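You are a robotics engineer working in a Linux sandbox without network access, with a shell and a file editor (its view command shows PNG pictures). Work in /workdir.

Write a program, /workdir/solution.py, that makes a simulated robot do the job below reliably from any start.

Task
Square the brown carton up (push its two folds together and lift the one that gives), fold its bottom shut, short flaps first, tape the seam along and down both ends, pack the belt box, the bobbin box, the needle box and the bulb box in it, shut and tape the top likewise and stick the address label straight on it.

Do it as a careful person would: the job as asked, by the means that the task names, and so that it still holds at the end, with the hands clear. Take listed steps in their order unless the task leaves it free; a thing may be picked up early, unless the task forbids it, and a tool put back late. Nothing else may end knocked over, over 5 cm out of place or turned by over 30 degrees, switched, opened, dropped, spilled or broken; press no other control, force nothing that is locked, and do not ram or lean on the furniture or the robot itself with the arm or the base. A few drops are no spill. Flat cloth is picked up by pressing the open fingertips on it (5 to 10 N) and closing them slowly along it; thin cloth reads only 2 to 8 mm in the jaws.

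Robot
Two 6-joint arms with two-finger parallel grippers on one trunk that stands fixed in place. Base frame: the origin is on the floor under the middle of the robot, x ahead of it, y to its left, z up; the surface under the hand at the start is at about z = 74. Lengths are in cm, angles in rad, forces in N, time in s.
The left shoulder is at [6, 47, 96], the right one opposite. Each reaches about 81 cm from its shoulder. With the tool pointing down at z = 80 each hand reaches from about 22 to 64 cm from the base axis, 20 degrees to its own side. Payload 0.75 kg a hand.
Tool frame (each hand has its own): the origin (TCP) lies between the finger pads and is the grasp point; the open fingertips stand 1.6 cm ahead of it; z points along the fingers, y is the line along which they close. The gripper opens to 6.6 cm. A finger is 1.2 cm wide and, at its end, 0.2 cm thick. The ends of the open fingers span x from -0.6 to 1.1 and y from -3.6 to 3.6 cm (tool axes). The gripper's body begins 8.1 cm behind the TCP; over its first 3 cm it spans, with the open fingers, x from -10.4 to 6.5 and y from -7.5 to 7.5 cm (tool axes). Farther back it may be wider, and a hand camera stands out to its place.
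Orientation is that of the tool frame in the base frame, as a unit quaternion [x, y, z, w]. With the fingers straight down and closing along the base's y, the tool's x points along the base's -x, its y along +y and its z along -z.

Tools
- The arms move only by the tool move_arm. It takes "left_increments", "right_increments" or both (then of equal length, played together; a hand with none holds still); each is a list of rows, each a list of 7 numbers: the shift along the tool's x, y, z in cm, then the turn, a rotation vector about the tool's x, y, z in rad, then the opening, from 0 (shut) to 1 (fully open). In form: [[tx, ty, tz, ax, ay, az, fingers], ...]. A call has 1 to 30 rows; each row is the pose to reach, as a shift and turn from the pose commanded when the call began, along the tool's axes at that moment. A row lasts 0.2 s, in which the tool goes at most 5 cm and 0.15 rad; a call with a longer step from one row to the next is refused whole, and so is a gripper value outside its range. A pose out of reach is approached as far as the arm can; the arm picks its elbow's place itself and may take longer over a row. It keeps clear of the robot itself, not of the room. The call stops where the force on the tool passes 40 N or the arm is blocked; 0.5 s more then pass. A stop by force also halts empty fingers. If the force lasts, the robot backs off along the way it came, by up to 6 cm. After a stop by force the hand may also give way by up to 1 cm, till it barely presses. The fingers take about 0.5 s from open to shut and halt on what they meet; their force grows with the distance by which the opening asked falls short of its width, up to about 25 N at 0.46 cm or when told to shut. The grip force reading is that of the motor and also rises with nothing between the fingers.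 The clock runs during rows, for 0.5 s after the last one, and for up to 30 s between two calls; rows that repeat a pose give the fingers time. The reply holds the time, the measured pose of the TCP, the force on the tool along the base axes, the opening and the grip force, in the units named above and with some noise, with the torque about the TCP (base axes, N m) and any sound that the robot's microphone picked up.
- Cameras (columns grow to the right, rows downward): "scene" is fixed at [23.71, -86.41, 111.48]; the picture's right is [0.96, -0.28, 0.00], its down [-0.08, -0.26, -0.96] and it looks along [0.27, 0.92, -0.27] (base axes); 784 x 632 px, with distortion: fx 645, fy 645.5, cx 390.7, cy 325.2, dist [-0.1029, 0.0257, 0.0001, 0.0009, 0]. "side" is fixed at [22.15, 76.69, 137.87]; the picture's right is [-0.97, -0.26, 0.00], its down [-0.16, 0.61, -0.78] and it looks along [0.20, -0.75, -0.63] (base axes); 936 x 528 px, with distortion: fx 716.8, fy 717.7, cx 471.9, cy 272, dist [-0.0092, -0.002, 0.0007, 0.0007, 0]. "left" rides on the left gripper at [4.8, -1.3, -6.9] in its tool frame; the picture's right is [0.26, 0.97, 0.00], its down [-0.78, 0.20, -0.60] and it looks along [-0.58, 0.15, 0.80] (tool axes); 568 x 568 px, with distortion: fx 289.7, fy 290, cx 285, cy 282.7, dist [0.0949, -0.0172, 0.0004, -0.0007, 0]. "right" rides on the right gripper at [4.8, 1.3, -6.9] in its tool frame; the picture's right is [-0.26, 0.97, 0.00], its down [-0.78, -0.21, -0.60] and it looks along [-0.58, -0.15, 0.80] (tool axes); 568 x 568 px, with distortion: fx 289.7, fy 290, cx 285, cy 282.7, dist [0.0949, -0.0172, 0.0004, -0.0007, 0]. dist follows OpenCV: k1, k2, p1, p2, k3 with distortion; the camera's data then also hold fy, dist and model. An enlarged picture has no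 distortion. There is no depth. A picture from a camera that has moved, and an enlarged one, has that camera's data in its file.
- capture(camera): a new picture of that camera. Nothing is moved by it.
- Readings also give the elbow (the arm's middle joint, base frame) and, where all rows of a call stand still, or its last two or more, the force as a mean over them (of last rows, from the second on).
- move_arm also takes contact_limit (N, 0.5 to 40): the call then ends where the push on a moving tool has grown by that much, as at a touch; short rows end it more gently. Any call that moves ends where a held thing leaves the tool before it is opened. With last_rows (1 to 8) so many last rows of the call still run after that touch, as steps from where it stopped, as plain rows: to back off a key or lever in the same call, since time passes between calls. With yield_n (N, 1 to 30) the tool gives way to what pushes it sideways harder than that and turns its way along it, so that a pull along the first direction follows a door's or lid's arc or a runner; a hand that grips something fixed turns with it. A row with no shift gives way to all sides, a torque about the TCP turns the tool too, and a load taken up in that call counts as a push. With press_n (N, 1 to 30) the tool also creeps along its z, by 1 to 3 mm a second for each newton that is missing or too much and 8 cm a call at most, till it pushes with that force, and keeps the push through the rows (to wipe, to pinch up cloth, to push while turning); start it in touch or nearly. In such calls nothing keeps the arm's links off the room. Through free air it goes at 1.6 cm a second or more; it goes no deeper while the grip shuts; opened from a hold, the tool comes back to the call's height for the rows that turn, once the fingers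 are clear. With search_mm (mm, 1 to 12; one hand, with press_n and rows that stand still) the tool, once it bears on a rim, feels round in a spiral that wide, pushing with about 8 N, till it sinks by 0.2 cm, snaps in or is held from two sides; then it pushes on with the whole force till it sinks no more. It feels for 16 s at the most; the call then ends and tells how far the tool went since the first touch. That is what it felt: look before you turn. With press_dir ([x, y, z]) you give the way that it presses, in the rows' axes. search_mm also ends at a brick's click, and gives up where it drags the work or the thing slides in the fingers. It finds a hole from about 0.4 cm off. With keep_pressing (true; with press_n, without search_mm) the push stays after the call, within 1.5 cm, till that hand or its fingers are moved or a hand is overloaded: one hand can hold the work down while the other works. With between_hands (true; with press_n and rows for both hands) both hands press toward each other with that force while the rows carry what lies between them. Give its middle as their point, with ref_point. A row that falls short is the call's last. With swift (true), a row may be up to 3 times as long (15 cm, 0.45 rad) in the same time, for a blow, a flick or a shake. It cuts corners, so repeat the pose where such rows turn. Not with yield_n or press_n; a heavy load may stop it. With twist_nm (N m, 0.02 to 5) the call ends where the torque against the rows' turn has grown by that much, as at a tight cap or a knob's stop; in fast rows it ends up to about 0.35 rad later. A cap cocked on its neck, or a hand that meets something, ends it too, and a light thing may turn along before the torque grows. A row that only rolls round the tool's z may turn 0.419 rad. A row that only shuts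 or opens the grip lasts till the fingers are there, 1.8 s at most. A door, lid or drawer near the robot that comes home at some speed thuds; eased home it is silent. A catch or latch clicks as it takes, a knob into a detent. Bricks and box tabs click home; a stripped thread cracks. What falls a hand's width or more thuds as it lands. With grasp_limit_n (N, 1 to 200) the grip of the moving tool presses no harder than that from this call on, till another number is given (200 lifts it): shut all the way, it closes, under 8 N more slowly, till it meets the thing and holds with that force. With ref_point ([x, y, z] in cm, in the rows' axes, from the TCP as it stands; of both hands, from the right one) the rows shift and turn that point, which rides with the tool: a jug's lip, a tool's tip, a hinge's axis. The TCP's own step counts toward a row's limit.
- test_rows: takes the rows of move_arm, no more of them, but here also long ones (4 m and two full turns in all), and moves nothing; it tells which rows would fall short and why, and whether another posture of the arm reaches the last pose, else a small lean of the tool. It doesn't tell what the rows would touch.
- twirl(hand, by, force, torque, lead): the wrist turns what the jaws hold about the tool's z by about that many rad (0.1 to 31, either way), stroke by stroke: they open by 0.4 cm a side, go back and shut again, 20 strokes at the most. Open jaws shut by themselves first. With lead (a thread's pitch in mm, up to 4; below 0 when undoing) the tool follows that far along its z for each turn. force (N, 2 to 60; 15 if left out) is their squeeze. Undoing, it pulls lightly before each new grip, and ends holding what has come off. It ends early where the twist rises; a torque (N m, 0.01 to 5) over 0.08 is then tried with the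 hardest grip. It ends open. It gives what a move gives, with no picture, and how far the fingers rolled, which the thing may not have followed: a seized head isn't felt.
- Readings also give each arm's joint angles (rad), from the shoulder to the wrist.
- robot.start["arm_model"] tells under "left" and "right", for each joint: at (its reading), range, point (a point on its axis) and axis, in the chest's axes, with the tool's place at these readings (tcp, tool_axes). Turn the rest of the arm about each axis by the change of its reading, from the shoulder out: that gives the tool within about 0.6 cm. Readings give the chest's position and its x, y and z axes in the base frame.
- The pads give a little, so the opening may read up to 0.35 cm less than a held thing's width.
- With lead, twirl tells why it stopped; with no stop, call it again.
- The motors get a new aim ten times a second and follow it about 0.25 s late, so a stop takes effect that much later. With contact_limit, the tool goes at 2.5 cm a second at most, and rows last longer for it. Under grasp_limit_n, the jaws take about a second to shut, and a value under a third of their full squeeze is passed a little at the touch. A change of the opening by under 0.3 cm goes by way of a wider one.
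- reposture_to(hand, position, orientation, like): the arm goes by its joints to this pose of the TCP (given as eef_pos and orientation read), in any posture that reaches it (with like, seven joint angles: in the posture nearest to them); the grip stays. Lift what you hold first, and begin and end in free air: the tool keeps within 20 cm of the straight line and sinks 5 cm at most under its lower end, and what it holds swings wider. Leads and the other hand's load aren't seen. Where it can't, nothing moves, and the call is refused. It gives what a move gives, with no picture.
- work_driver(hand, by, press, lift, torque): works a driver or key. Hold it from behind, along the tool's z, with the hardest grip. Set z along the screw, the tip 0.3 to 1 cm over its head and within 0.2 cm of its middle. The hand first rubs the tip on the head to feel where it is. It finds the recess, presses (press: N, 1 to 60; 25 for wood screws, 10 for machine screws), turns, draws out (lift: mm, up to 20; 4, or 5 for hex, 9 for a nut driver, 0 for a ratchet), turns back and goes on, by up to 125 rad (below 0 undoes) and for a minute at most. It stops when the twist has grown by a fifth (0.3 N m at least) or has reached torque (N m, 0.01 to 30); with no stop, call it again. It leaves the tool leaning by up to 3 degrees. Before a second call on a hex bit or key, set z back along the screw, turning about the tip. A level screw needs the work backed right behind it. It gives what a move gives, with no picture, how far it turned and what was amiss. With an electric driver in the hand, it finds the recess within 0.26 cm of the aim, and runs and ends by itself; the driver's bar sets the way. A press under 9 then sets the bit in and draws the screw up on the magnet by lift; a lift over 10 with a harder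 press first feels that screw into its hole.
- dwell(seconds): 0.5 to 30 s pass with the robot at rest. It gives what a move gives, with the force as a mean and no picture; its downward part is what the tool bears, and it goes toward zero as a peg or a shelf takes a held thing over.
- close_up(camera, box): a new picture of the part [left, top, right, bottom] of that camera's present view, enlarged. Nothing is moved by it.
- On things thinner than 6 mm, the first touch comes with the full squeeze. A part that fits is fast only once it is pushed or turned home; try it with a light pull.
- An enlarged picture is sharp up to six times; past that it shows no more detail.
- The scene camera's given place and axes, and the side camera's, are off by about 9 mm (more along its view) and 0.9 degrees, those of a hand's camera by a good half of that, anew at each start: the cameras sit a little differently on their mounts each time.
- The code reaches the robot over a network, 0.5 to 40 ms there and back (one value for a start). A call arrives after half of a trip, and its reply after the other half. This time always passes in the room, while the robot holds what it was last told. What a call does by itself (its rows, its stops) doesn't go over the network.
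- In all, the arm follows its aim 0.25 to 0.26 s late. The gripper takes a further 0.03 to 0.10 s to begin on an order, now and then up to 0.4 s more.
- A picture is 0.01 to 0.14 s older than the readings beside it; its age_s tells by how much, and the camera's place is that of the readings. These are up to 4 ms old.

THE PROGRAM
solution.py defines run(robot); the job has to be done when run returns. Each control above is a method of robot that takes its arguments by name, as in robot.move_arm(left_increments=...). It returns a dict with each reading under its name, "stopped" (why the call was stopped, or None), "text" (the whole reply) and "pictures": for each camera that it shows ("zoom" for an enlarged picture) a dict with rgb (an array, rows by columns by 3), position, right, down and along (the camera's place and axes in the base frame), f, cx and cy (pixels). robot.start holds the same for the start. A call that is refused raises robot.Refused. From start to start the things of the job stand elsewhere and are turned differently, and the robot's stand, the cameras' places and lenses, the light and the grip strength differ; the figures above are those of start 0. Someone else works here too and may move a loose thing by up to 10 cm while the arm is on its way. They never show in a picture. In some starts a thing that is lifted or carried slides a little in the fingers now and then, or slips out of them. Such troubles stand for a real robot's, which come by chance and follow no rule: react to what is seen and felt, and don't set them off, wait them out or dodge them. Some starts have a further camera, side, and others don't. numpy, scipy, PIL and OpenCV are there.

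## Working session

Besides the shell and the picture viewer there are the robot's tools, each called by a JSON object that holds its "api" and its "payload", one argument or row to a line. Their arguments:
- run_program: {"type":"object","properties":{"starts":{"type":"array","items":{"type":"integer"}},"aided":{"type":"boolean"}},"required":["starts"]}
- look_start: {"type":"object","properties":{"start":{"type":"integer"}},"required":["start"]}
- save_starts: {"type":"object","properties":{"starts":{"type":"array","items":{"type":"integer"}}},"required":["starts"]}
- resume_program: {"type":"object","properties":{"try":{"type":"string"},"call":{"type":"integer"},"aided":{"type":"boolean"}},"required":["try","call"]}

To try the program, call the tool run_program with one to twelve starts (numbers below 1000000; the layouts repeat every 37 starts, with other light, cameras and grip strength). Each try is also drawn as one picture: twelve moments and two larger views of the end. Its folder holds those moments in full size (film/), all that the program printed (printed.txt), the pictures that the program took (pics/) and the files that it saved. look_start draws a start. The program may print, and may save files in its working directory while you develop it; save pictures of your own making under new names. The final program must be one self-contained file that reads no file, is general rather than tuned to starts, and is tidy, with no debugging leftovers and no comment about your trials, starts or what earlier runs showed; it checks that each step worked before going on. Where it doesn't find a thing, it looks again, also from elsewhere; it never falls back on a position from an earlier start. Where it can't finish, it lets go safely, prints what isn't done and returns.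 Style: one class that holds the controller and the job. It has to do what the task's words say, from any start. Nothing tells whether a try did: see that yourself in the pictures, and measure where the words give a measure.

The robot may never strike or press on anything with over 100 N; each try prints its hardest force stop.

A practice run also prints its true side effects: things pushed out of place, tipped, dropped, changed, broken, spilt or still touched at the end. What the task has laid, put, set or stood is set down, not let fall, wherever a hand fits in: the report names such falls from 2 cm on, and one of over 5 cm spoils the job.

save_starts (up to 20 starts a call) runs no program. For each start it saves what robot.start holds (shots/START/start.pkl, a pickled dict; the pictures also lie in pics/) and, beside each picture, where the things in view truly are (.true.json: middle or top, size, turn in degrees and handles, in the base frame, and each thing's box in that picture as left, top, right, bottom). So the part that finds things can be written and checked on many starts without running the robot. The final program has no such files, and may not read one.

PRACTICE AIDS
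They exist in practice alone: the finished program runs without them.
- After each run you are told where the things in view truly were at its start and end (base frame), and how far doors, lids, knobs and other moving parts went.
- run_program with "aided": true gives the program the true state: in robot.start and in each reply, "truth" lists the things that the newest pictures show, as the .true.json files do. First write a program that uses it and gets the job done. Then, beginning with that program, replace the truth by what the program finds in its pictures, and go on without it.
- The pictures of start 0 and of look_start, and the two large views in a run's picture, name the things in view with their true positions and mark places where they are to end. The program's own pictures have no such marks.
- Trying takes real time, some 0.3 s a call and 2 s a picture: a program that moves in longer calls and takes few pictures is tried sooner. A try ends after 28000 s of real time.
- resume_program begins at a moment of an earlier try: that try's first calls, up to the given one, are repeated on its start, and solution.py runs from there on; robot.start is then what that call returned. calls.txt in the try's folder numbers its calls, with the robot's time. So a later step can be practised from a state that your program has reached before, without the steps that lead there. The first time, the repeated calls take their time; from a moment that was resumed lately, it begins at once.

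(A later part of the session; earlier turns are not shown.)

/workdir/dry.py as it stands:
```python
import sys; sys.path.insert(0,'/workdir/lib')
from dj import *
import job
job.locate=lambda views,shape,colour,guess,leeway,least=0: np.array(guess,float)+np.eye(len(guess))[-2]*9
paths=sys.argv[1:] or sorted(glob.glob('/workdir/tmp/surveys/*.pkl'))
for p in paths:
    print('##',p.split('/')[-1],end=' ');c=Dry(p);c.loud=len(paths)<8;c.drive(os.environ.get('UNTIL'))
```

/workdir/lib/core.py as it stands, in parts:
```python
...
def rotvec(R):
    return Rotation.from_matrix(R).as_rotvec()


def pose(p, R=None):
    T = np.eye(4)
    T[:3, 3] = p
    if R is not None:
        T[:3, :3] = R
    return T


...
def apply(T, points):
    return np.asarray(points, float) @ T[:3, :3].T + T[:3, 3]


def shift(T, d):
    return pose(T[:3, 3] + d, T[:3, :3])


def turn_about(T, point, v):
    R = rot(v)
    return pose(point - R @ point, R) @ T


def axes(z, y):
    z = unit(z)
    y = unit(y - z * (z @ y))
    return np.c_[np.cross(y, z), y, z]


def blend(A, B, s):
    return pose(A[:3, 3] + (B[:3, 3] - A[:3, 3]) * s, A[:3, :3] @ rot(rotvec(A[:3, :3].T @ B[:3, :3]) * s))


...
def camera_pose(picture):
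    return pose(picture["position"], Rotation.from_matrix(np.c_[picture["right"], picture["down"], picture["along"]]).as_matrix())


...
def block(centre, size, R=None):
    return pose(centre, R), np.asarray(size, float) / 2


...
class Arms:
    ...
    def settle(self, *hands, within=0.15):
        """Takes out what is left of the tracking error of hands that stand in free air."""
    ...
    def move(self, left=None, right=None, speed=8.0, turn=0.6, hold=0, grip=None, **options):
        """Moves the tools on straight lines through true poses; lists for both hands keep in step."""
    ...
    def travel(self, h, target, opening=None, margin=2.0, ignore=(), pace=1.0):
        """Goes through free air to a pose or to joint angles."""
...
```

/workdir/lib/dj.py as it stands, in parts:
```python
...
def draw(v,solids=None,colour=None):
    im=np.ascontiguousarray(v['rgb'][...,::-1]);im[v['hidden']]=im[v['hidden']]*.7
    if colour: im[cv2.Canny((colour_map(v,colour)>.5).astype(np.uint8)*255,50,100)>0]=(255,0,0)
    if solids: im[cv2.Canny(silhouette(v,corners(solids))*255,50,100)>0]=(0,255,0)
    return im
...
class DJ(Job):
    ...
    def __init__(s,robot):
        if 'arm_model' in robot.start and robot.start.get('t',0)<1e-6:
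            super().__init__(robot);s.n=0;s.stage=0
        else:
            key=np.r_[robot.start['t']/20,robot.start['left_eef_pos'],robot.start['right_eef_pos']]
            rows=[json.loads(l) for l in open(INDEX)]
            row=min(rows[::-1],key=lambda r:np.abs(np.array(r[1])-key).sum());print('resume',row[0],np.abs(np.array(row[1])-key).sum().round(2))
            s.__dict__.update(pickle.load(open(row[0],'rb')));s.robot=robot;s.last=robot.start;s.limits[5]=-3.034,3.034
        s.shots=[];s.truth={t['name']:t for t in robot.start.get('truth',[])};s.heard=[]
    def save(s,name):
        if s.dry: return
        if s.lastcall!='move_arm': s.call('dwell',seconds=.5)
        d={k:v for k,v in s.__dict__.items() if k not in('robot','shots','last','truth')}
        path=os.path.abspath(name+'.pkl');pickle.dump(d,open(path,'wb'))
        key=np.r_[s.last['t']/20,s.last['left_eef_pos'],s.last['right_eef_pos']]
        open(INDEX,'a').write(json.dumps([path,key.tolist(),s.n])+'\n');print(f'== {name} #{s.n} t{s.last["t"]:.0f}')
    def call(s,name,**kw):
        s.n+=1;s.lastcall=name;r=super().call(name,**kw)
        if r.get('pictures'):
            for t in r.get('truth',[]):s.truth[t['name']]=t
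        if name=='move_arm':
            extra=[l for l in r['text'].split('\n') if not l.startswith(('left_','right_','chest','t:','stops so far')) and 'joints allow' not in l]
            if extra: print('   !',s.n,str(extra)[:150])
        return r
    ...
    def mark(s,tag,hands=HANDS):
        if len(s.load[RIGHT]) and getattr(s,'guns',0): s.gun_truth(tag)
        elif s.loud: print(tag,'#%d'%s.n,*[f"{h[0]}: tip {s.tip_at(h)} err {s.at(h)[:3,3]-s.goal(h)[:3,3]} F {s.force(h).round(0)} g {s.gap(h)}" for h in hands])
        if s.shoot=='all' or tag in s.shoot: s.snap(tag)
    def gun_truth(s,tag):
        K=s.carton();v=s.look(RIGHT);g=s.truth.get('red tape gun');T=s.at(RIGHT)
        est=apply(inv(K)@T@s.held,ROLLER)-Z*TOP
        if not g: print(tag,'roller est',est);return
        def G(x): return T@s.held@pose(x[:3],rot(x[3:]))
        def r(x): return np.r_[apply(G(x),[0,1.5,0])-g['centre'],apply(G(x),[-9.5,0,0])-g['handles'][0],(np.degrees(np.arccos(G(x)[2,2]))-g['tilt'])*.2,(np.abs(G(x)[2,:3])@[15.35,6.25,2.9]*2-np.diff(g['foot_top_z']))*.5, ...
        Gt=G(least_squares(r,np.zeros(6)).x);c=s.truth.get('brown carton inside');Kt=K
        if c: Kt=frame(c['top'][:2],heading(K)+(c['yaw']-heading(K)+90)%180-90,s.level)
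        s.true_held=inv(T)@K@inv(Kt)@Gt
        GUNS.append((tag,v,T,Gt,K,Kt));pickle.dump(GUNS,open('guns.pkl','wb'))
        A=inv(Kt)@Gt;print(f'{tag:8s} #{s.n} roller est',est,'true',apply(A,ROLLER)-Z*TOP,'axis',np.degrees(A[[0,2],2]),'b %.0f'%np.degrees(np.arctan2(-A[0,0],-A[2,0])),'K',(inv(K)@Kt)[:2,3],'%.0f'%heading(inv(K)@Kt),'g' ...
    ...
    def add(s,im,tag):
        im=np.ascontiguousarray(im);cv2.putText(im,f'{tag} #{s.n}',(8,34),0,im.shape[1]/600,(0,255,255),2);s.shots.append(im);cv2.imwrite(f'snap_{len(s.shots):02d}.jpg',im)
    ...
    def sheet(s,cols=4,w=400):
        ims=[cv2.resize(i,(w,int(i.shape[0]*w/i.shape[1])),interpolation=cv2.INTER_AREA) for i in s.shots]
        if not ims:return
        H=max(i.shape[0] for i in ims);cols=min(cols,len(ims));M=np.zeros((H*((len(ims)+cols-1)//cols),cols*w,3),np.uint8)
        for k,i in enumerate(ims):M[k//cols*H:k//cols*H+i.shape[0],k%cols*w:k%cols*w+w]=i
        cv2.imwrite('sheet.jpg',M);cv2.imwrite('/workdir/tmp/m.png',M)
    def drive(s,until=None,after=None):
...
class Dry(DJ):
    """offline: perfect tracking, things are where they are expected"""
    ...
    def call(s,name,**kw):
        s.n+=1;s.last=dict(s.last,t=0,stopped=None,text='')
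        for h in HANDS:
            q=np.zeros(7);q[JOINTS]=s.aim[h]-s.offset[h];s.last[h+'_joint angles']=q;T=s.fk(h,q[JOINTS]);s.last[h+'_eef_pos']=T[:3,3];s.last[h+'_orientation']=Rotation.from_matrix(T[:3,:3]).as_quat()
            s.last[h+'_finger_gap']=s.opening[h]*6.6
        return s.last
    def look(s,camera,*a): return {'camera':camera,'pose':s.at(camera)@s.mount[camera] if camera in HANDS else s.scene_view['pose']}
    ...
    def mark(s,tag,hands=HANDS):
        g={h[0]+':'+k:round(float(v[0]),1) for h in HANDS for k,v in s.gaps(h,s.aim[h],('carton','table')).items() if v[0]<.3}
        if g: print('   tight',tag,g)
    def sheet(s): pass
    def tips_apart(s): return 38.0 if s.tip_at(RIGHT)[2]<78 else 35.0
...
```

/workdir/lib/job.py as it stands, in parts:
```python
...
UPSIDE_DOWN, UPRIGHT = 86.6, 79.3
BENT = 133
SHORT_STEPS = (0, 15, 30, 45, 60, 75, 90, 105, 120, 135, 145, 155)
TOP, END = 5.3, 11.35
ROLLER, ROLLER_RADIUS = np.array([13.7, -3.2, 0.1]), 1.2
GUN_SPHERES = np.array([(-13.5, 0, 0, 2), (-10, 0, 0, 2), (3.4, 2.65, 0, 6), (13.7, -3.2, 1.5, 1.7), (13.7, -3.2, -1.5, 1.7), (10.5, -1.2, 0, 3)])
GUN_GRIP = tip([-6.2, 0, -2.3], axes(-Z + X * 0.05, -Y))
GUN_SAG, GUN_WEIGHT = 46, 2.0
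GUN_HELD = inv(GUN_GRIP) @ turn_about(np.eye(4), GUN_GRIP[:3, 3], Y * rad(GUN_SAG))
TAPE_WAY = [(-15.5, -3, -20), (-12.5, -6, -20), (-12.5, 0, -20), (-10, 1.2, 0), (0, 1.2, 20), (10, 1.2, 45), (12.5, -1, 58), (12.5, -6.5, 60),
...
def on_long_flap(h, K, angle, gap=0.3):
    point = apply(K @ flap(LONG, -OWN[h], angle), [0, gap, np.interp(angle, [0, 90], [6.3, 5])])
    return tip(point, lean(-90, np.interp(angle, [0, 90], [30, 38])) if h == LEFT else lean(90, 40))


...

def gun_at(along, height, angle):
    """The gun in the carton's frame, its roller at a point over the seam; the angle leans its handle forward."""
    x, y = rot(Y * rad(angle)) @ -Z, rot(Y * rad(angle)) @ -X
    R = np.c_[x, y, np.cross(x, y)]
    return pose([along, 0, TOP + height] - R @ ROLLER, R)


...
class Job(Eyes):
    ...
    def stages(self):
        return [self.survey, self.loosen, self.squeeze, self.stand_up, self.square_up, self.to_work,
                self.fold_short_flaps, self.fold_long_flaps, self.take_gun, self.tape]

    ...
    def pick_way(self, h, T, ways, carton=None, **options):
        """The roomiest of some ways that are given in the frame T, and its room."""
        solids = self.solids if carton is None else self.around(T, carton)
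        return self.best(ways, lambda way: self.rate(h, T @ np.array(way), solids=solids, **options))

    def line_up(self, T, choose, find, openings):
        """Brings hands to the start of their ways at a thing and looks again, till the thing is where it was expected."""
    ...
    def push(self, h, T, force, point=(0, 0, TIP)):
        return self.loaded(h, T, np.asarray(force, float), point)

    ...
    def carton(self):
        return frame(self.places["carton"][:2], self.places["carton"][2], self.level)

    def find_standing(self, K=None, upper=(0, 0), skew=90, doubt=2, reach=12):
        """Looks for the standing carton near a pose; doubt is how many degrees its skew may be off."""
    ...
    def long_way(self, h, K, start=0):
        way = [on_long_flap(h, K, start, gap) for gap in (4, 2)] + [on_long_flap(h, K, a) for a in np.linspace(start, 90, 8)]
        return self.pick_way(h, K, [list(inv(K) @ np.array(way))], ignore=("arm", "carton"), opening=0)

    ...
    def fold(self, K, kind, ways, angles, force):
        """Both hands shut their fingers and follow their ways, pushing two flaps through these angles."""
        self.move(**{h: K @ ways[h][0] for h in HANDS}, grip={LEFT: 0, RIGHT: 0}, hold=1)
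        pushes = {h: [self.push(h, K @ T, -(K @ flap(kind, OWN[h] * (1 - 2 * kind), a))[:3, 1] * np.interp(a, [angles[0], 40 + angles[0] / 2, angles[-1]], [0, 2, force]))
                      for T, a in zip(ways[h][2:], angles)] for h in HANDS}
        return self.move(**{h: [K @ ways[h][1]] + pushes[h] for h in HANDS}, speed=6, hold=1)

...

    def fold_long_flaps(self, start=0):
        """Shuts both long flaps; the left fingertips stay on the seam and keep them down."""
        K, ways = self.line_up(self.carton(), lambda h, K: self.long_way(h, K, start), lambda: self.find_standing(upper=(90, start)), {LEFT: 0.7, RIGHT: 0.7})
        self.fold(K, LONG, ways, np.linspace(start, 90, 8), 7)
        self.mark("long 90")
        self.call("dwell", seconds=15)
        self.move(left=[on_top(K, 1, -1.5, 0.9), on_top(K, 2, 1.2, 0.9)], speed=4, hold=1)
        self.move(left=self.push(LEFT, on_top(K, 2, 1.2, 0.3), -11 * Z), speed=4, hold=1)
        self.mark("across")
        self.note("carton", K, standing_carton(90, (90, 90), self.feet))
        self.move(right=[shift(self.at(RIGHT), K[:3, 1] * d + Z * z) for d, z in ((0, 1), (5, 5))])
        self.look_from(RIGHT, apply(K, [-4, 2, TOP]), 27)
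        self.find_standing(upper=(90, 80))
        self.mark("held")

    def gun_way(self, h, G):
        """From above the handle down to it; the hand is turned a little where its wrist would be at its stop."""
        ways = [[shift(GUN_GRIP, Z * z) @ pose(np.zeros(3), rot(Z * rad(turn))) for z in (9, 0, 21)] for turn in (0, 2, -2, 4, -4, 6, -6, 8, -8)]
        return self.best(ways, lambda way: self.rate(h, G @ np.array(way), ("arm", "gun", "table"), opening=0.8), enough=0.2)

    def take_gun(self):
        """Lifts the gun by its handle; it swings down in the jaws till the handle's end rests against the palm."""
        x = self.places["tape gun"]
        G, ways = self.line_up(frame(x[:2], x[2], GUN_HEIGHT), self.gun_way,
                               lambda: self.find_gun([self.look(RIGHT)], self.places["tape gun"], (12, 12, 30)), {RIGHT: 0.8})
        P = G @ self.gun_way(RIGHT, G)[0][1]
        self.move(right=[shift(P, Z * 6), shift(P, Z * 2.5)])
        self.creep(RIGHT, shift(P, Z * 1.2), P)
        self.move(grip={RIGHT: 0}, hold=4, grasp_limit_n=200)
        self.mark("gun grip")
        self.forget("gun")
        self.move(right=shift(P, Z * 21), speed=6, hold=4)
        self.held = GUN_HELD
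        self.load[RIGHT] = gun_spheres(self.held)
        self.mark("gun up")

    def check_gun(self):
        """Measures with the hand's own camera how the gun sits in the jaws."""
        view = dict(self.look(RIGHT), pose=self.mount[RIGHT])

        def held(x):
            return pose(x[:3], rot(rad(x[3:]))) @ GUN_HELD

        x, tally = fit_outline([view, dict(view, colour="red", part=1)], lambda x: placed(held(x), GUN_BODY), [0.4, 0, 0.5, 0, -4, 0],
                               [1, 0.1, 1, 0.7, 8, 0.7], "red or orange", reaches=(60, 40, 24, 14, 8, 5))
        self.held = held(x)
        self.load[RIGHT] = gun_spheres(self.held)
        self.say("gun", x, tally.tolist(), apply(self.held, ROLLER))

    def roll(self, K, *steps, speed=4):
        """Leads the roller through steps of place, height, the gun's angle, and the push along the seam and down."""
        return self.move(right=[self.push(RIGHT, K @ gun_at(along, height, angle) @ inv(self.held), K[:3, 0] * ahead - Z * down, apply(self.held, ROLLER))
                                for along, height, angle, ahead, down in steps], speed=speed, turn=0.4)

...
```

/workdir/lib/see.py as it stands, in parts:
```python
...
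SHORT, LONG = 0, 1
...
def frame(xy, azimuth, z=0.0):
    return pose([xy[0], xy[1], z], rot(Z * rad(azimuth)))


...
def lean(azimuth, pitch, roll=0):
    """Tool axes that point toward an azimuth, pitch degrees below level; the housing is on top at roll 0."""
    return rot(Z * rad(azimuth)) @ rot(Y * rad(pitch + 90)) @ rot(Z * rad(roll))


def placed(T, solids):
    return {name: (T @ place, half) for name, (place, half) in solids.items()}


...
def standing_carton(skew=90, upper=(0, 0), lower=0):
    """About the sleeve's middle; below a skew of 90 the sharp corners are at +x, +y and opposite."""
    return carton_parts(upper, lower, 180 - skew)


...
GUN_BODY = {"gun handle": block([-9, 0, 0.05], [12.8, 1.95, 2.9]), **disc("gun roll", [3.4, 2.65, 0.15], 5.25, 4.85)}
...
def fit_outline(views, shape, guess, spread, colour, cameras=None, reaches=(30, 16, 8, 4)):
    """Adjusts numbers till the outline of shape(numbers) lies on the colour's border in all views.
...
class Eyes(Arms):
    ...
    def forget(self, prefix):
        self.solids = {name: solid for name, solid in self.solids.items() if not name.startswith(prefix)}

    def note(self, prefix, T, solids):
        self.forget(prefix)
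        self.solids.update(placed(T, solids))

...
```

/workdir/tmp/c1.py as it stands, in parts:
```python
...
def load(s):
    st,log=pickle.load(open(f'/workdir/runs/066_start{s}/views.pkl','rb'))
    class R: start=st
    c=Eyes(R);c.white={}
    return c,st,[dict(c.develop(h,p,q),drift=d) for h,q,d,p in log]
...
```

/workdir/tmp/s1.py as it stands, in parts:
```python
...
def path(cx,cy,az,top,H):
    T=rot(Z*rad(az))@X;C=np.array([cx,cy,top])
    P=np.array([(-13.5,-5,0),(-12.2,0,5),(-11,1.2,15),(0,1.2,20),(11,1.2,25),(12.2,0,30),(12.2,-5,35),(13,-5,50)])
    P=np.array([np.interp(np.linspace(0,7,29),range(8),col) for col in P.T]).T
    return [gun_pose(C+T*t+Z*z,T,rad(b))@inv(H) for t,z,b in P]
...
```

```bash
cd /workdir
python - <<'E'
s=open('lib/job.py').read()
a=s.index("    def fold_long_flaps(self");b=s.index("    def gun_way(self")
s=s[:a]+'''    def fold_long_flaps(self, start=0):
        """Shuts both long flaps and holds them, so that they spring back to a low roof only."""
        K, ways = self.line_up(self.carton(), lambda h, K: self.long_way(h, K, start), lambda: self.find_standing(upper=(90, start)), {LEFT: 0.7, RIGHT: 0.7})
        self.fold(K, LONG, ways, np.linspace(start, 90, 8), 7)
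        self.mark("long 90")
        self.call("dwell", seconds=20)
        self.move(**{h: [on_long_flap(h, K, a, gap) for a, gap in ((90, 0.3), (70, 0.5), (50, 1), (45, 3))] for h in HANDS})
        self.note("carton", K, standing_carton(90, (90, ROOF), self.feet))
        self.mark("long free")

'''+s[b:]
s=s.replace("BENT = 133\n","BENT, ROOF = 133, 54\n")
s=s.replace('''def gun_at(''','''def astride(K, height, pitch, turn):
    """The open left fingers on both sides of the seam, pointing along it to its far end."""
    return K @ tip([3, 0, TOP + height], lean(180 + turn, pitch))


def gun_at(''')
s=s.replace('''GUN_GRIP = tip([-6.2, 0, -2.3], axes(-Z + X * 0.05, -Y))
GUN_SAG, GUN_WEIGHT = 46, 2.0
GUN_HELD = inv(GUN_GRIP) @ turn_about(np.eye(4), GUN_GRIP[:3, 3], Y * rad(GUN_SAG))''','''GUN_GRIP = tip([-6.2, 0, -2.3], axes(-Z + X * 0.05, -Y))
GUN_SAG = 49
GUN_HELD = inv(tip([-5.7, 0, -1.7], axes(-Z * np.cos(rad(GUN_SAG)) + X * np.sin(rad(GUN_SAG)), -Y)))''')
s=s.replace('''        self.move(grip={RIGHT: 0}, hold=4, grasp_limit_n=200)
        self.mark("gun grip")
        self.forget("gun")
        self.move(right=shift(P, Z * 21), speed=6, hold=4)
''','''        self.move(grip={RIGHT: 0}, hold=5, grasp_limit_n=16)
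        self.mark("gun grip")
        self.forget("gun")
        self.move(right=shift(P, Z * 21), speed=6, hold=4)
        self.move(grip={RIGHT: 0}, hold=2, grasp_limit_n=200)
''')
s=s.replace('''    def check_gun(self):''','''    def hold_way(self, h, K):
        ways = [[astride(np.eye(4), height, pitch, turn) for height in (7, 0)] for turn in (0, -8, 8) for pitch in (52, 58)]
        return self.pick_way(h, K, ways, ignore=("arm", "carton"), opening=1)

    def hold_flaps(self):
        """Presses both long flaps down with the open left fingers."""
        K, ways = self.line_up(self.carton(), self.hold_way, lambda: self.find_standing(upper=(90, ROOF)), {LEFT: 1.0})
        above, down = K @ np.array(ways[LEFT])
        self.move(left=[above] + [self.push(LEFT, blend(above, down, s), -force * Z) for s, force in ((0.55, 1), (1, 10), (1, 16))], speed=5, hold=2)
        self.note("carton", K, standing_carton(90, (90, 90), self.feet))
        self.mark("held")

    def check_gun(self):''')
s=s.replace("self.take_gun, self.tape]","self.take_gun, self.hold_flaps, self.tape]")
open('lib/job.py','w').write(s)
s=open('lib/dj.py').read()
s=s.replace("GUNS.append((tag,v,T,Gt,K,Kt))","GUNS.append((tag,v,T,Gt,K,Kt,vl))").replace("K=s.carton();v=s.look(RIGHT);","K=s.carton();v=s.look(RIGHT);vl=s.look(LEFT) if s.gap(LEFT)>4 else None;")
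s=s.replace("    def save(s,name):","    heard=[]\n    def save(s,name):")
open('lib/dj.py','w').write(s)
E
cat > solution.py <<'E'
import sys; sys.path.insert(0,'/workdir/lib')
from dj import *
def run(robot):
    c=DJ(robot);c.guns=1;c.shoot=('long free','held');c.drive('hold_flaps');K=c.carton()
    c.travel(RIGHT,K@gun_at(-15,2.5,-10)@inv(c.held),pace=.6,margin=1);c.settle(RIGHT)
    for at in((-15,2.5,-10),(-10.3,2.5,0),(-15,2.5,-20),(-15,-2,-20),(-15,-5,-20)):
        c.roll(K,(*at,0,0));c.mark('g');c.add(GUNS[-1][-1]['rgb'][::-1,::-1,::-1],'left')
    c.save('near');c.sheet()
E
sed -i 's/^    def sheet(s): pass/    def sheet(s): pass\n    def check_gun(s): pass/' lib/dj.py; python dry.py runs/076_start3/fold_short_flaps.pkl 2>&1 | tail -5
```

```text
## fold_short_flaps.pkl    standing [ 39.5  -9.  146.3  90.   90.    0.   90.    0. ]
   tight gun grip {'r:gun handle': -1.1}
   standing [ 39.5  -9.  146.3  90.   90.   54.   90.   54. ]
   tight half {'l:arm': -1.8, 'r:arm': -1.8}
real 1s
```

{"api": "resume_program", "payload": {
  "try": "076_start3",
  "call": 196,
  "aided": true
}}

```text
start 3: the program ran to its end; ended at 435 s after 56 calls; force stops 0; side effects: pk carton back bottom is still touched; pk carton front bottom is still touched; pk gun is still touched; picture: runs/081_start3/film.png
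truly, at the start (base frame, cm): brown carton middle [49.9, 3.3, 74.2], turned -92.0 degrees; belt box middle [59.5, 30.8, 75.9], turned -90.0 degrees; brown carton inside top [45.4, 3.5, 81.8], turned -92.0 degrees; bobbin box middle [51.0, 30.7, 75.8], turned -95.0 degrees; needle box middle [41.2, 35.8, 75.6], turned -4.0 degrees; bulb box middle [40.8, 27.3, 76.1], turned 1.0 degrees; address label middle [71.2, -20.6, 81.5], turned -88.0 degrees; brown carton back bottom flap middle [40.6, -11.4, 75.1], turned to 0.0 degrees (shut 90.0, open 0.0); brown carton right bottom flap middle [40.9, -14.9, 74.4], turned to -0.0 degrees (shut 90.0, open 0.0); brown carton front bottom flap middle [41.0, 3.6, 74.2], turned to 0.0 degrees (shut 90.0, open 0.0); brown carton back wall middle [49.5, -11.6, 75.1], turned to 178.0 degrees (shut 90.0, open 0.0); brown carton left bottom flap middle [41.5, 7.1, 74.8], turned to 0.0 degrees (shut 90.0, open 0.0); brown carton right wall middle [49.4, -15.2, 74.4], turned to 2.0 degrees (shut 90.0, open 0.0); brown carton left wall middle [50.0, 6.8, 74.8], turned to 2.0 degrees (shut 90.0, open 0.0); brown carton back top flap middle [58.3, -11.9, 75.1], turned to 0.0 degrees (shut 90.0, open 0.0); brown carton right top flap middle [57.8, -15.4, 74.4], turned to -0.0 degrees (shut 90.0, open 0.0)
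truly, at the end (base frame, cm): brown carton middle [36.1, -14.2, 86.6], turned -36.0 degrees; belt box middle [59.5, 30.8, 75.9], turned -90.0 degrees; brown carton inside top [40.6, -8.0, 91.1], turned -36.0 degrees; bobbin box middle [51.0, 30.7, 75.8], turned -95.0 degrees; needle box middle [41.2, 35.8, 75.6], turned -4.0 degrees; bulb box middle [40.8, 27.3, 76.1], turned 1.0 degrees; address label middle [71.2, -20.6, 81.5], turned -88.0 degrees; brown carton left bottom flap middle [34.7, -3.8, 91.1], turned to 92.8 degrees (shut 90.0, open 0.0); brown carton back bottom flap middle [43.1, -5.0, 91.7], turned to 90.6 degrees (shut 90.0, open 0.0); brown carton front bottom flap middle [38.3, -11.1, 91.7], turned to 90.4 degrees (shut 90.0, open 0.0); red tape gun middle [60.8, -22.1, 97.5], turned 130.0 degrees; brown carton left wall middle [31.7, -1.5, 86.6], turned to 88.8 degrees (shut 90.0, open 0.0); brown carton back wall middle [45.3, -1.9, 86.6], turned to 91.2 degrees (shut 90.0, open 0.0); brown carton right bottom flap middle [46.8, -12.3, 91.0], turned to 94.9 degrees (shut 90.0, open 0.0); brown carton right wall middle [49.8, -14.6, 86.6], turned to 88.8 degrees (shut 90.0, open 0.0); brown carton left top flap middle [31.6, -1.5, 78.1], turned to -1.3 degrees (shut 90.0, open 0.0)
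truly, parts that move: brown carton back bottom flap turns from 90 (shut) to 0 (open) degrees: 0 at the start, -1.4 to 90.6 on the way, 90.6 at the end; brown carton right bottom flap turns from 90 (shut) to 0 (open) degrees: -0 at the start, -1.4 to 156.1 on the way, 94.9 at the end; brown carton front bottom flap turns from 90 (shut) to 0 (open) degrees: 0 at the start, -1.5 to 90.6 on the way, 90.4 at the end; brown carton back wall turns from 90 (shut) to 0 (open) degrees: 178 at the start, 88.3 to 178 on the way, 91.2 at the end; brown carton left bottom flap turns from 90 (shut) to 0 (open) degrees: 0 at the start, -1.4 to 152.6 on the way, 92.8 at the end; brown carton right wall turns from 90 (shut) to 0 (open) degrees: 2 at the start, 2 to 91.7 on the way, 88.8 at the end; brown carton left wall turns from 90 (shut) to 0 (open) degrees: 2 at the start, 2 to 91.7 on the way, 88.8 at the end; brown carton back top flap turns from 90 (shut) to 0 (open) degrees: 0 at the start, 0 to 0.8 on the way, 0.6 at the end
resume /workdir/runs/076_start3/fold_short_flaps.pkl 0.06
   standing [ 39.7  -8.9 147.   88.4  90.    0.6  90.   -3.3]
long 90 #205 l: tip [41.2 -6.9 92.6] err [ 0.4 -0.8  2.9] F [-7.  6. 12.] g 0.0 r: tip [ 38.6 -11.   92.5] err [0.7 0.6 1.9] F [ 4.  0. 17.] g 0.0
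long free #207 l: tip [43.1 -4.  97.5] err [ 0.2  0.  -0.3] F [ 8. -8. -3.] g 0.0 r: tip [ 36.5 -13.6  97.8] err [ 0.   0.2 -0. ] F [ 8.  5. -1.] g 0.0
   T long free [36.1, -14.3, 86.6]y-36.0t90 bbf:54 fbf:53 lbf:93 rbf:95 rw:89
== fold_long_flaps #209 t377
gun grip #217 l: tip [43.  -4.  97.9] err [0.2 0.1 0.1] F [ 5. -5. -0.] g 0.0 r: tip [ 50.9 -42.8  74.7] err [ 0.2 -0.   0.1] F [-0.  1.  4.] g 2.23
gun up   #220 roller est [-40.6  15.2  -9.9] true [-40.   14.7 -10.6] axis [-30.8  35.2] b 29 K [0. 0.] -0 g 2.17
== take_gun #221 t400
   standing [ 40.   -8.6 142.7  89.7  91.2  54.4  90.3  53. ]
held     #229 roller est [-41.8  12.5  -9.5] true [-40.5  13.7 -10.2] axis [-29.3  35.2] b 28 K [-0.2 -0.8] 1 g 2.17
   T held [36.1, -14.3, 86.6]y-36.0t90 bbf:91 fbf:90 lbf:93 rbf:95 rw:89
== hold_flaps #231 t410
real 66s
g        #239 roller est [-15.1   0.    2.1] true [-15.6  -1.6   2.3] axis [ 2. -5.] b -9 K [-0.1 -0.8] 1 g 2.17
g        #242 roller est [-10.2   0.    2.3] true [-10.7  -1.5   2.5] axis [ 1.2 -5. ] b 1 K [-0.1 -0.8] 1 g 2.17
g        #245 roller est [-15.2  -0.2   2.6] true [-15.1  -0.6   1.2] axis [ 2.5 -3. ] b -20 K [-0.1 -0.8] 1 g 2.17
g        #248 roller est [-15.2  -0.1  -2.6] true [-16.   -1.9  -2.4] axis [ 2.7 -5. ] b -18 K [-0.1 -0.8] 1 g 2.17
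g        #251 roller est [-15.1  -0.   -5.9] true [-15.7  -1.6  -5.8] axis [ 3.1 -4.1] b -19 K [-0.1 -0.8] 1 g 2.17
== near #252 t435
```

View /workdir/tmp/m.png

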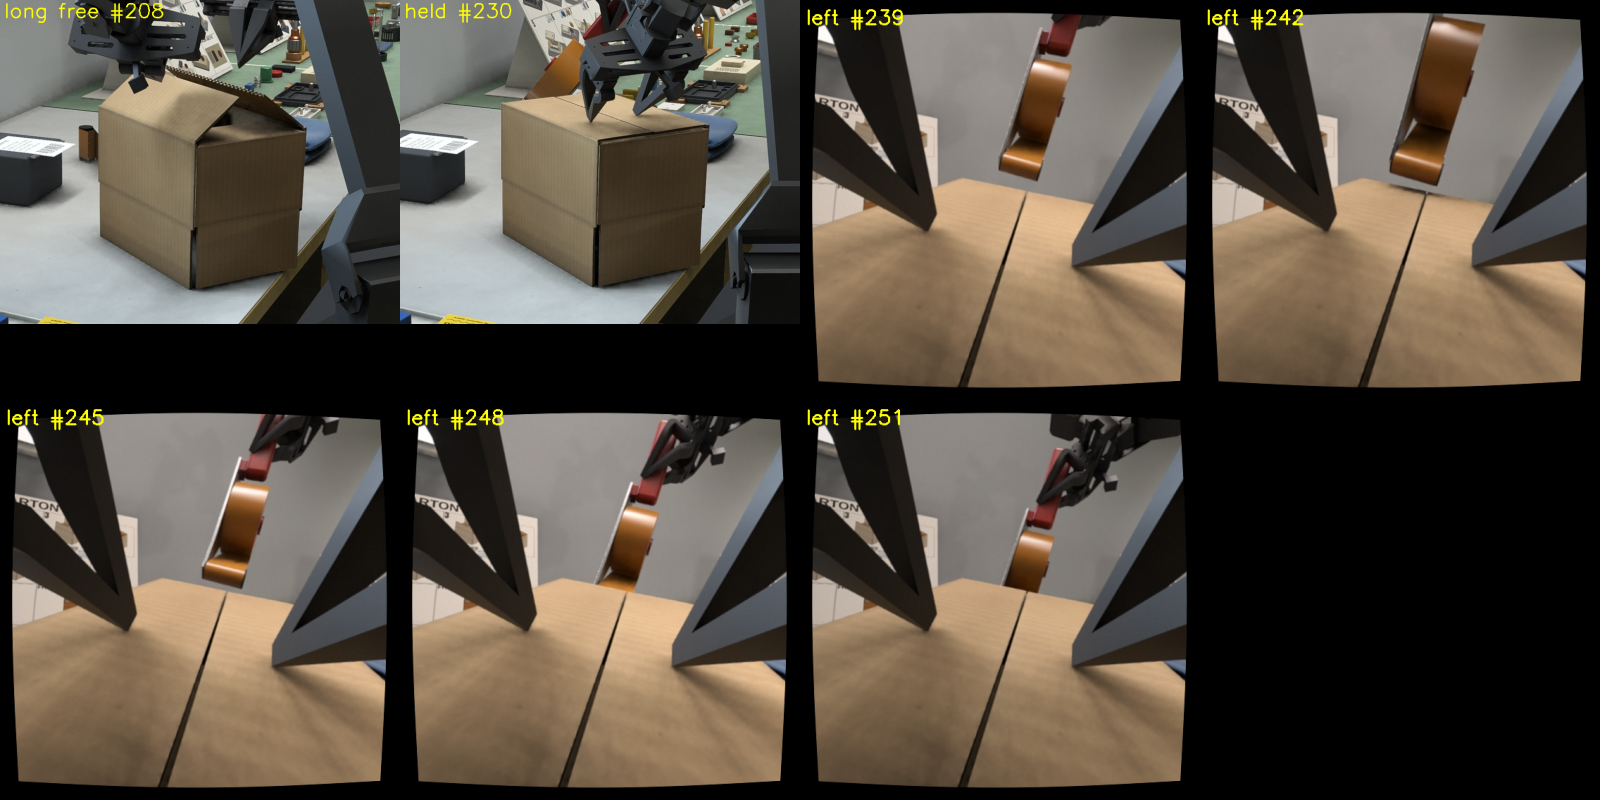

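```bash
cd /workdir; cat > tmp/g4.py <<'E'
import sys; sys.path.insert(0,'/workdir/lib')
from dj import *
np.set_printoptions(precision=2)
D=[d for f in sys.argv[1:] for d in pickle.load(open(f,'rb')) if d[0] not in('gun up','held') and d[6] is not None]
def held(x): return pose(x[:3],rot(rad(x[3:6])))@GUN_HELD
def S(rx=13.9,ry=-3.4): 
    a,b=np.array([8,5.3,.1]),np.array([rx-1,ry-.6,.1])
    return {**GUN_BODY,'roller':block([rx,ry,.1],[2.2,2.2,4.8]),'run':block((a+b)/2,[4.8,.05,np.linalg.norm(b-a)],axes(b-a,np.cross(b-a,Z)))}
ims=[]
for tag,v,T,Gt,K,Kt,vl in D:
    w=dict(vl,pose=inv(T)@vl['pose']);w.pop('orange',0)
    x,t=fit_outline([w,dict(w,colour='red',part=1)],lambda x:placed(held(x),S()),np.zeros(6),[.6,.1,.6,2,8,2],'red or orange',reaches=(40,24,14,8,5,4))
    sh=lambda y:placed(K@frame(y[:2],y[2]),standing_carton(90,(90,90),0))
    y,u=fit_outline([vl],sh,np.zeros(3),[.7,.7,1.5],'brown',reaches=(16,8,5,4))
    K2=K@frame(y[:2],y[2])
    print(tag,x,t.tolist(),'K',y,u.tolist(),'roller',apply(inv(K)@T@held(x),ROLLER)-Z*TOP,apply(inv(K2)@T@held(x),ROLLER)-Z*TOP,'true',apply(inv(Kt)@Gt,ROLLER)-Z*TOP, 'tilt %.1f %.1f'%(np.degrees((T@held(x))[2,2]),np.degrees(Gt[2,2])))
    ims.append(draw(vl,{**placed(T@held(x),S()),**sh(y)},'red or orange')[::-1,::-1][:400,100:500])
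cv2.imwrite('tmp/m.png',np.hstack(ims[:4]))
E
python tmp/g4.py runs/081_start3/guns.pkl
```

```text
g [-0.28  0.02 -0.37  0.21 -5.41 -1.36] [[239, 280], [13, 16]] K [0.53 0.12 0.03] [[26, 26]] roller [-15.57  -1.86   2.43] [-16.1   -1.97   2.43] true [-15.58  -1.59   2.31] tilt -5.4 -5.0
g [-0.18  0.03 -0.23  0.31 -5.04 -0.15] [[284, 358], [0, 0]] K [0.65 0.2  0.01] [[26, 26]] roller [-10.25  -1.81   2.61] [-10.9   -2.     2.61] true [-10.72  -1.51   2.5 ] tilt -5.0 -5.0
g [-0.45 -0.   -0.76 -1.02 -2.67  1.41] [[150, 240], [2, 10]] K [0.59 0.13 0.04] [[26, 26]] roller [-15.    -0.98   3.72] [-15.59  -1.1    3.72] true [-15.11  -0.64   1.15] tilt -2.8 -3.0
g [-0.54  0.01 -0.54 -0.64 -5.97 -1.07] [[169, 222], [10, 11]] K [ 0.55  0.2  -0.05] [[19, 25]] roller [-15.52  -2.27  -1.94] [-16.07  -2.48  -1.94] true [-16.    -1.92  -2.37] tilt -5.8 -5.0
g [-0.09  0.   -0.41  0.01 -6.4  -0.56] [[171, 239], [10, 12]] K [0.56 0.13 0.03] [[20, 26]] roller [-15.33  -2.1   -5.61] [-15.89  -2.23  -5.61] true [-15.66  -1.64  -5.82] tilt -5.6 -4.1
```

View /workdir/tmp/m.png

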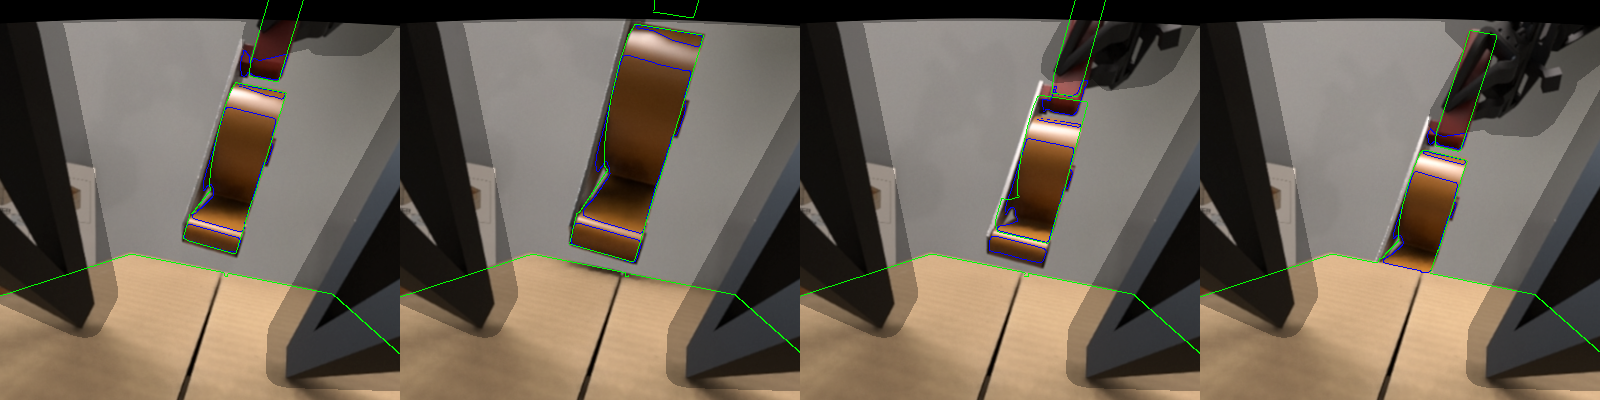

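```bash
cd /workdir; tail -22 runs/081_start3/calls.txt | cut -c1-200; cat > tmp/g5.py <<'E'
import sys; sys.path.insert(0,'/workdir/lib')
from dj import *
np.set_printoptions(precision=3)
c=Dry('runs/081_start3/near.pkl');print(c.offset[RIGHT])
D=pickle.load(open('runs/081_start3/guns.pkl','rb'))
fs=sorted(glob.glob('runs/081_start3/pics/*right.json'))[-5:]
for d,f in zip(D[2:],fs):
    j=json.load(open(f));print(d[1]['joints'],d[1]['pose'][:3,3],j['position'],j.get('age_s'))
cv2.imwrite('tmp/m.png',np.hstack([d[1]['rgb'][:330,:400,::-1] for d in D[3:]]))
E
python tmp/g5.py
```

```text
231 410.1 s dwell
232 415.7 s move_arm
233 421.2 s move_arm
234 421.9 s move_arm
235 422.7 s move_arm
236 423.4 s move_arm
237 424.1 s move_arm
238 424.2 s capture
239 424.2 s capture
240 427.0 s move_arm
241 427.0 s capture
242 427.1 s capture
243 430.8 s move_arm
244 430.8 s capture
245 430.8 s capture
246 432.6 s move_arm
247 432.6 s capture
248 432.7 s capture
249 434.1 s move_arm
250 434.1 s capture
251 434.1 s capture
252 435.2 s dwell
[ 0.009  0.015 -0.009 -0.06   0.069  0.014]
[ 0.281  0.479  0.781  0.59   1.295 -0.556] [ 52.413 -26.984 116.185] [52.77, -26.73, 116.99] 0.055
[ 0.49   0.236  1.116  0.368  1.067 -0.472] [ 45.415 -21.664 117.092] [45.66, -21.4, 117.77] 0.025
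[ 0.19   0.683  0.477  0.737  1.474 -0.468] [ 55.272 -29.273 115.352] [55.59, -29.06, 116.31] 0.053
[ 0.19   0.619  0.777  0.758  1.312 -0.617] [ 55.701 -29.18  110.074] [56.18, -29.01, 110.88] 0.033
[ 0.191  0.601  0.918  0.774  1.221 -0.689] [ 55.647 -29.16  106.807] [56.23, -29.02, 107.6] 0.031
```

View /workdir/tmp/m.png

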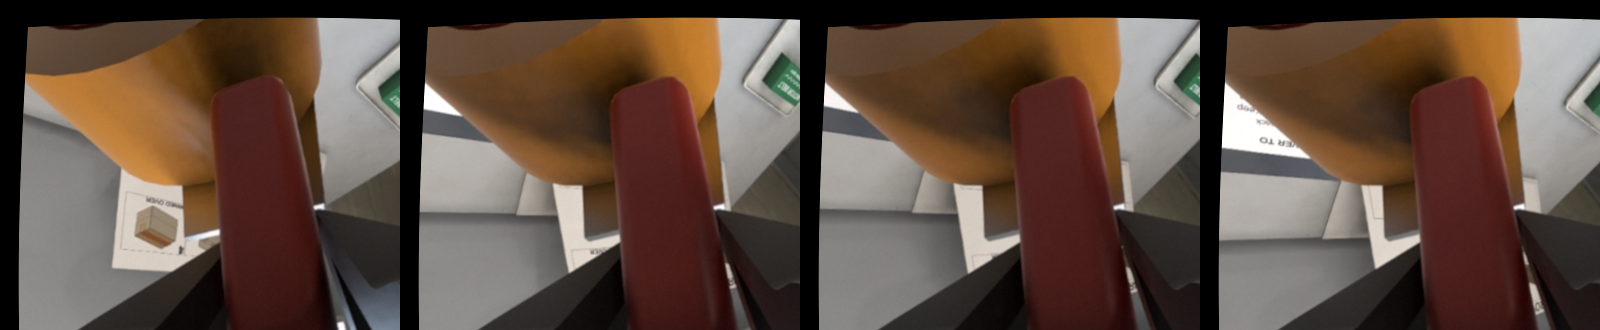

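```bash
cd /workdir; python - <<'E'
import pickle,numpy as np,json,glob,sys
sys.path.insert(0,'lib')
from dj import *
np.set_printoptions(precision=3)
s=pickle.load(open('shots/3/start.pkl','rb'));m=s['arm_model']['right']
for k in m: print(k,m[k])
D=pickle.load(open('runs/081_start3/guns.pkl','rb'));c=Dry('runs/081_start3/near.pkl')
fs=sorted(glob.glob('runs/081_start3/pics/*right.json'))[-5:]
for d,f in zip(D[2:],fs):
    j=json.load(open(f));print(inv(c.fk(RIGHT,d[1]['joints']))@camera_pose(j)@np.array([0,0,0,1]), rotvec((inv(c.fk(RIGHT,d[1]['joints']))@camera_pose(j))[:3,:3]))
E
```

```text
at [0.96098, 0.54123, 0.0, 1.06099, 0.00122, 1.56382, 0.95243]
range [[-3.05433, 3.05433], [-1.81514, 1.22173], [0.0, 0.0], [0.03491, 3.10669], [-3.05433, 3.05433], [-1.8326, 2.19911], [-3.05433, 3.05433]]
point [[6.0, -47.0, -4.8], [6.0, -47.0, 0.0], [6.0, -47.0, 0.0], [17.77, -30.15, 22.65], [29.22, -13.76, 22.02], [34.94, -5.57, 21.71], [34.79, -5.77, 11.24]]
axis [[0.0, 0.0, 1.0], [-0.8198, 0.5727, 0.0], [0.0, 0.0, 0.0], [-0.8198, 0.5727, 0.0], [0.5724, 0.8194, -0.0313], [-0.8198, 0.5727, 0.0012], [-0.0149, -0.0192, -0.9997]]
slides [False, False, False, False, False, False, False]
tcp [34.65, -5.95, 1.74]
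tool_axes [[-0.9999, -0.0076, 0.0143], [-0.0079, 0.9998, -0.0191], [-0.0141, -0.0192, -0.9997]]
[ 4.765  1.233 -6.877  1.   ] [-0.448 -0.583  1.759]
[ 4.806  1.223 -6.876  1.   ] [-0.448 -0.583  1.759]
[ 4.746  1.256 -6.956  1.   ] [-0.447 -0.58   1.76 ]
[ 4.803  1.225 -6.898  1.   ] [-0.448 -0.584  1.758]
[ 4.765  1.224 -6.905  1.   ] [-0.448 -0.582  1.758]
```

```bash
cd /workdir; python - <<'E'
import pickle,numpy as np,json,glob,sys
sys.path.insert(0,'lib')
from dj import *
np.set_printoptions(precision=3)
D=pickle.load(open('runs/081_start3/guns.pkl','rb'));c=Dry('runs/081_start3/near.pkl')
H=np.mean([inv(d[2])@d[3] for d in D[2:4]+D[5:]],0)
for d in D[2:]:
    print(c.ik(RIGHT,d[2])-c.offset[RIGHT]-d[1]['joints'], 'true-read q',c.ik(RIGHT,d[3]@inv(H))-c.ik(RIGHT,d[2]))
for f in sorted(glob.glob('runs/081_start3/pics/*left.json'))[-5:]: print(json.load(open(f)).get('age_s'))
E
```

```text
[ 0. -0.  0.  0. -0. -0.] true-read q [-0.002  0.003 -0.002  0.006  0.003  0.002]
[-0.  0. -0.  0.  0.  0.] true-read q [-0.004 -0.003  0.009  0.004 -0.002 -0.005]
[-0.  0.  0.  0. -0. -0.] true-read q [-0.     0.004  0.043  0.002  0.013 -0.014]
[ 0. -0.  0.  0.  0.  0.] true-read q [ 0.003 -0.004 -0.002 -0.005 -0.006 -0.002]
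[ 0. -0. -0.  0.  0.  0.] true-read q [ 0.001  0.004 -0.007 -0.002  0.003  0.006]
0.054
0.046
0.052
0.031
0.029
```

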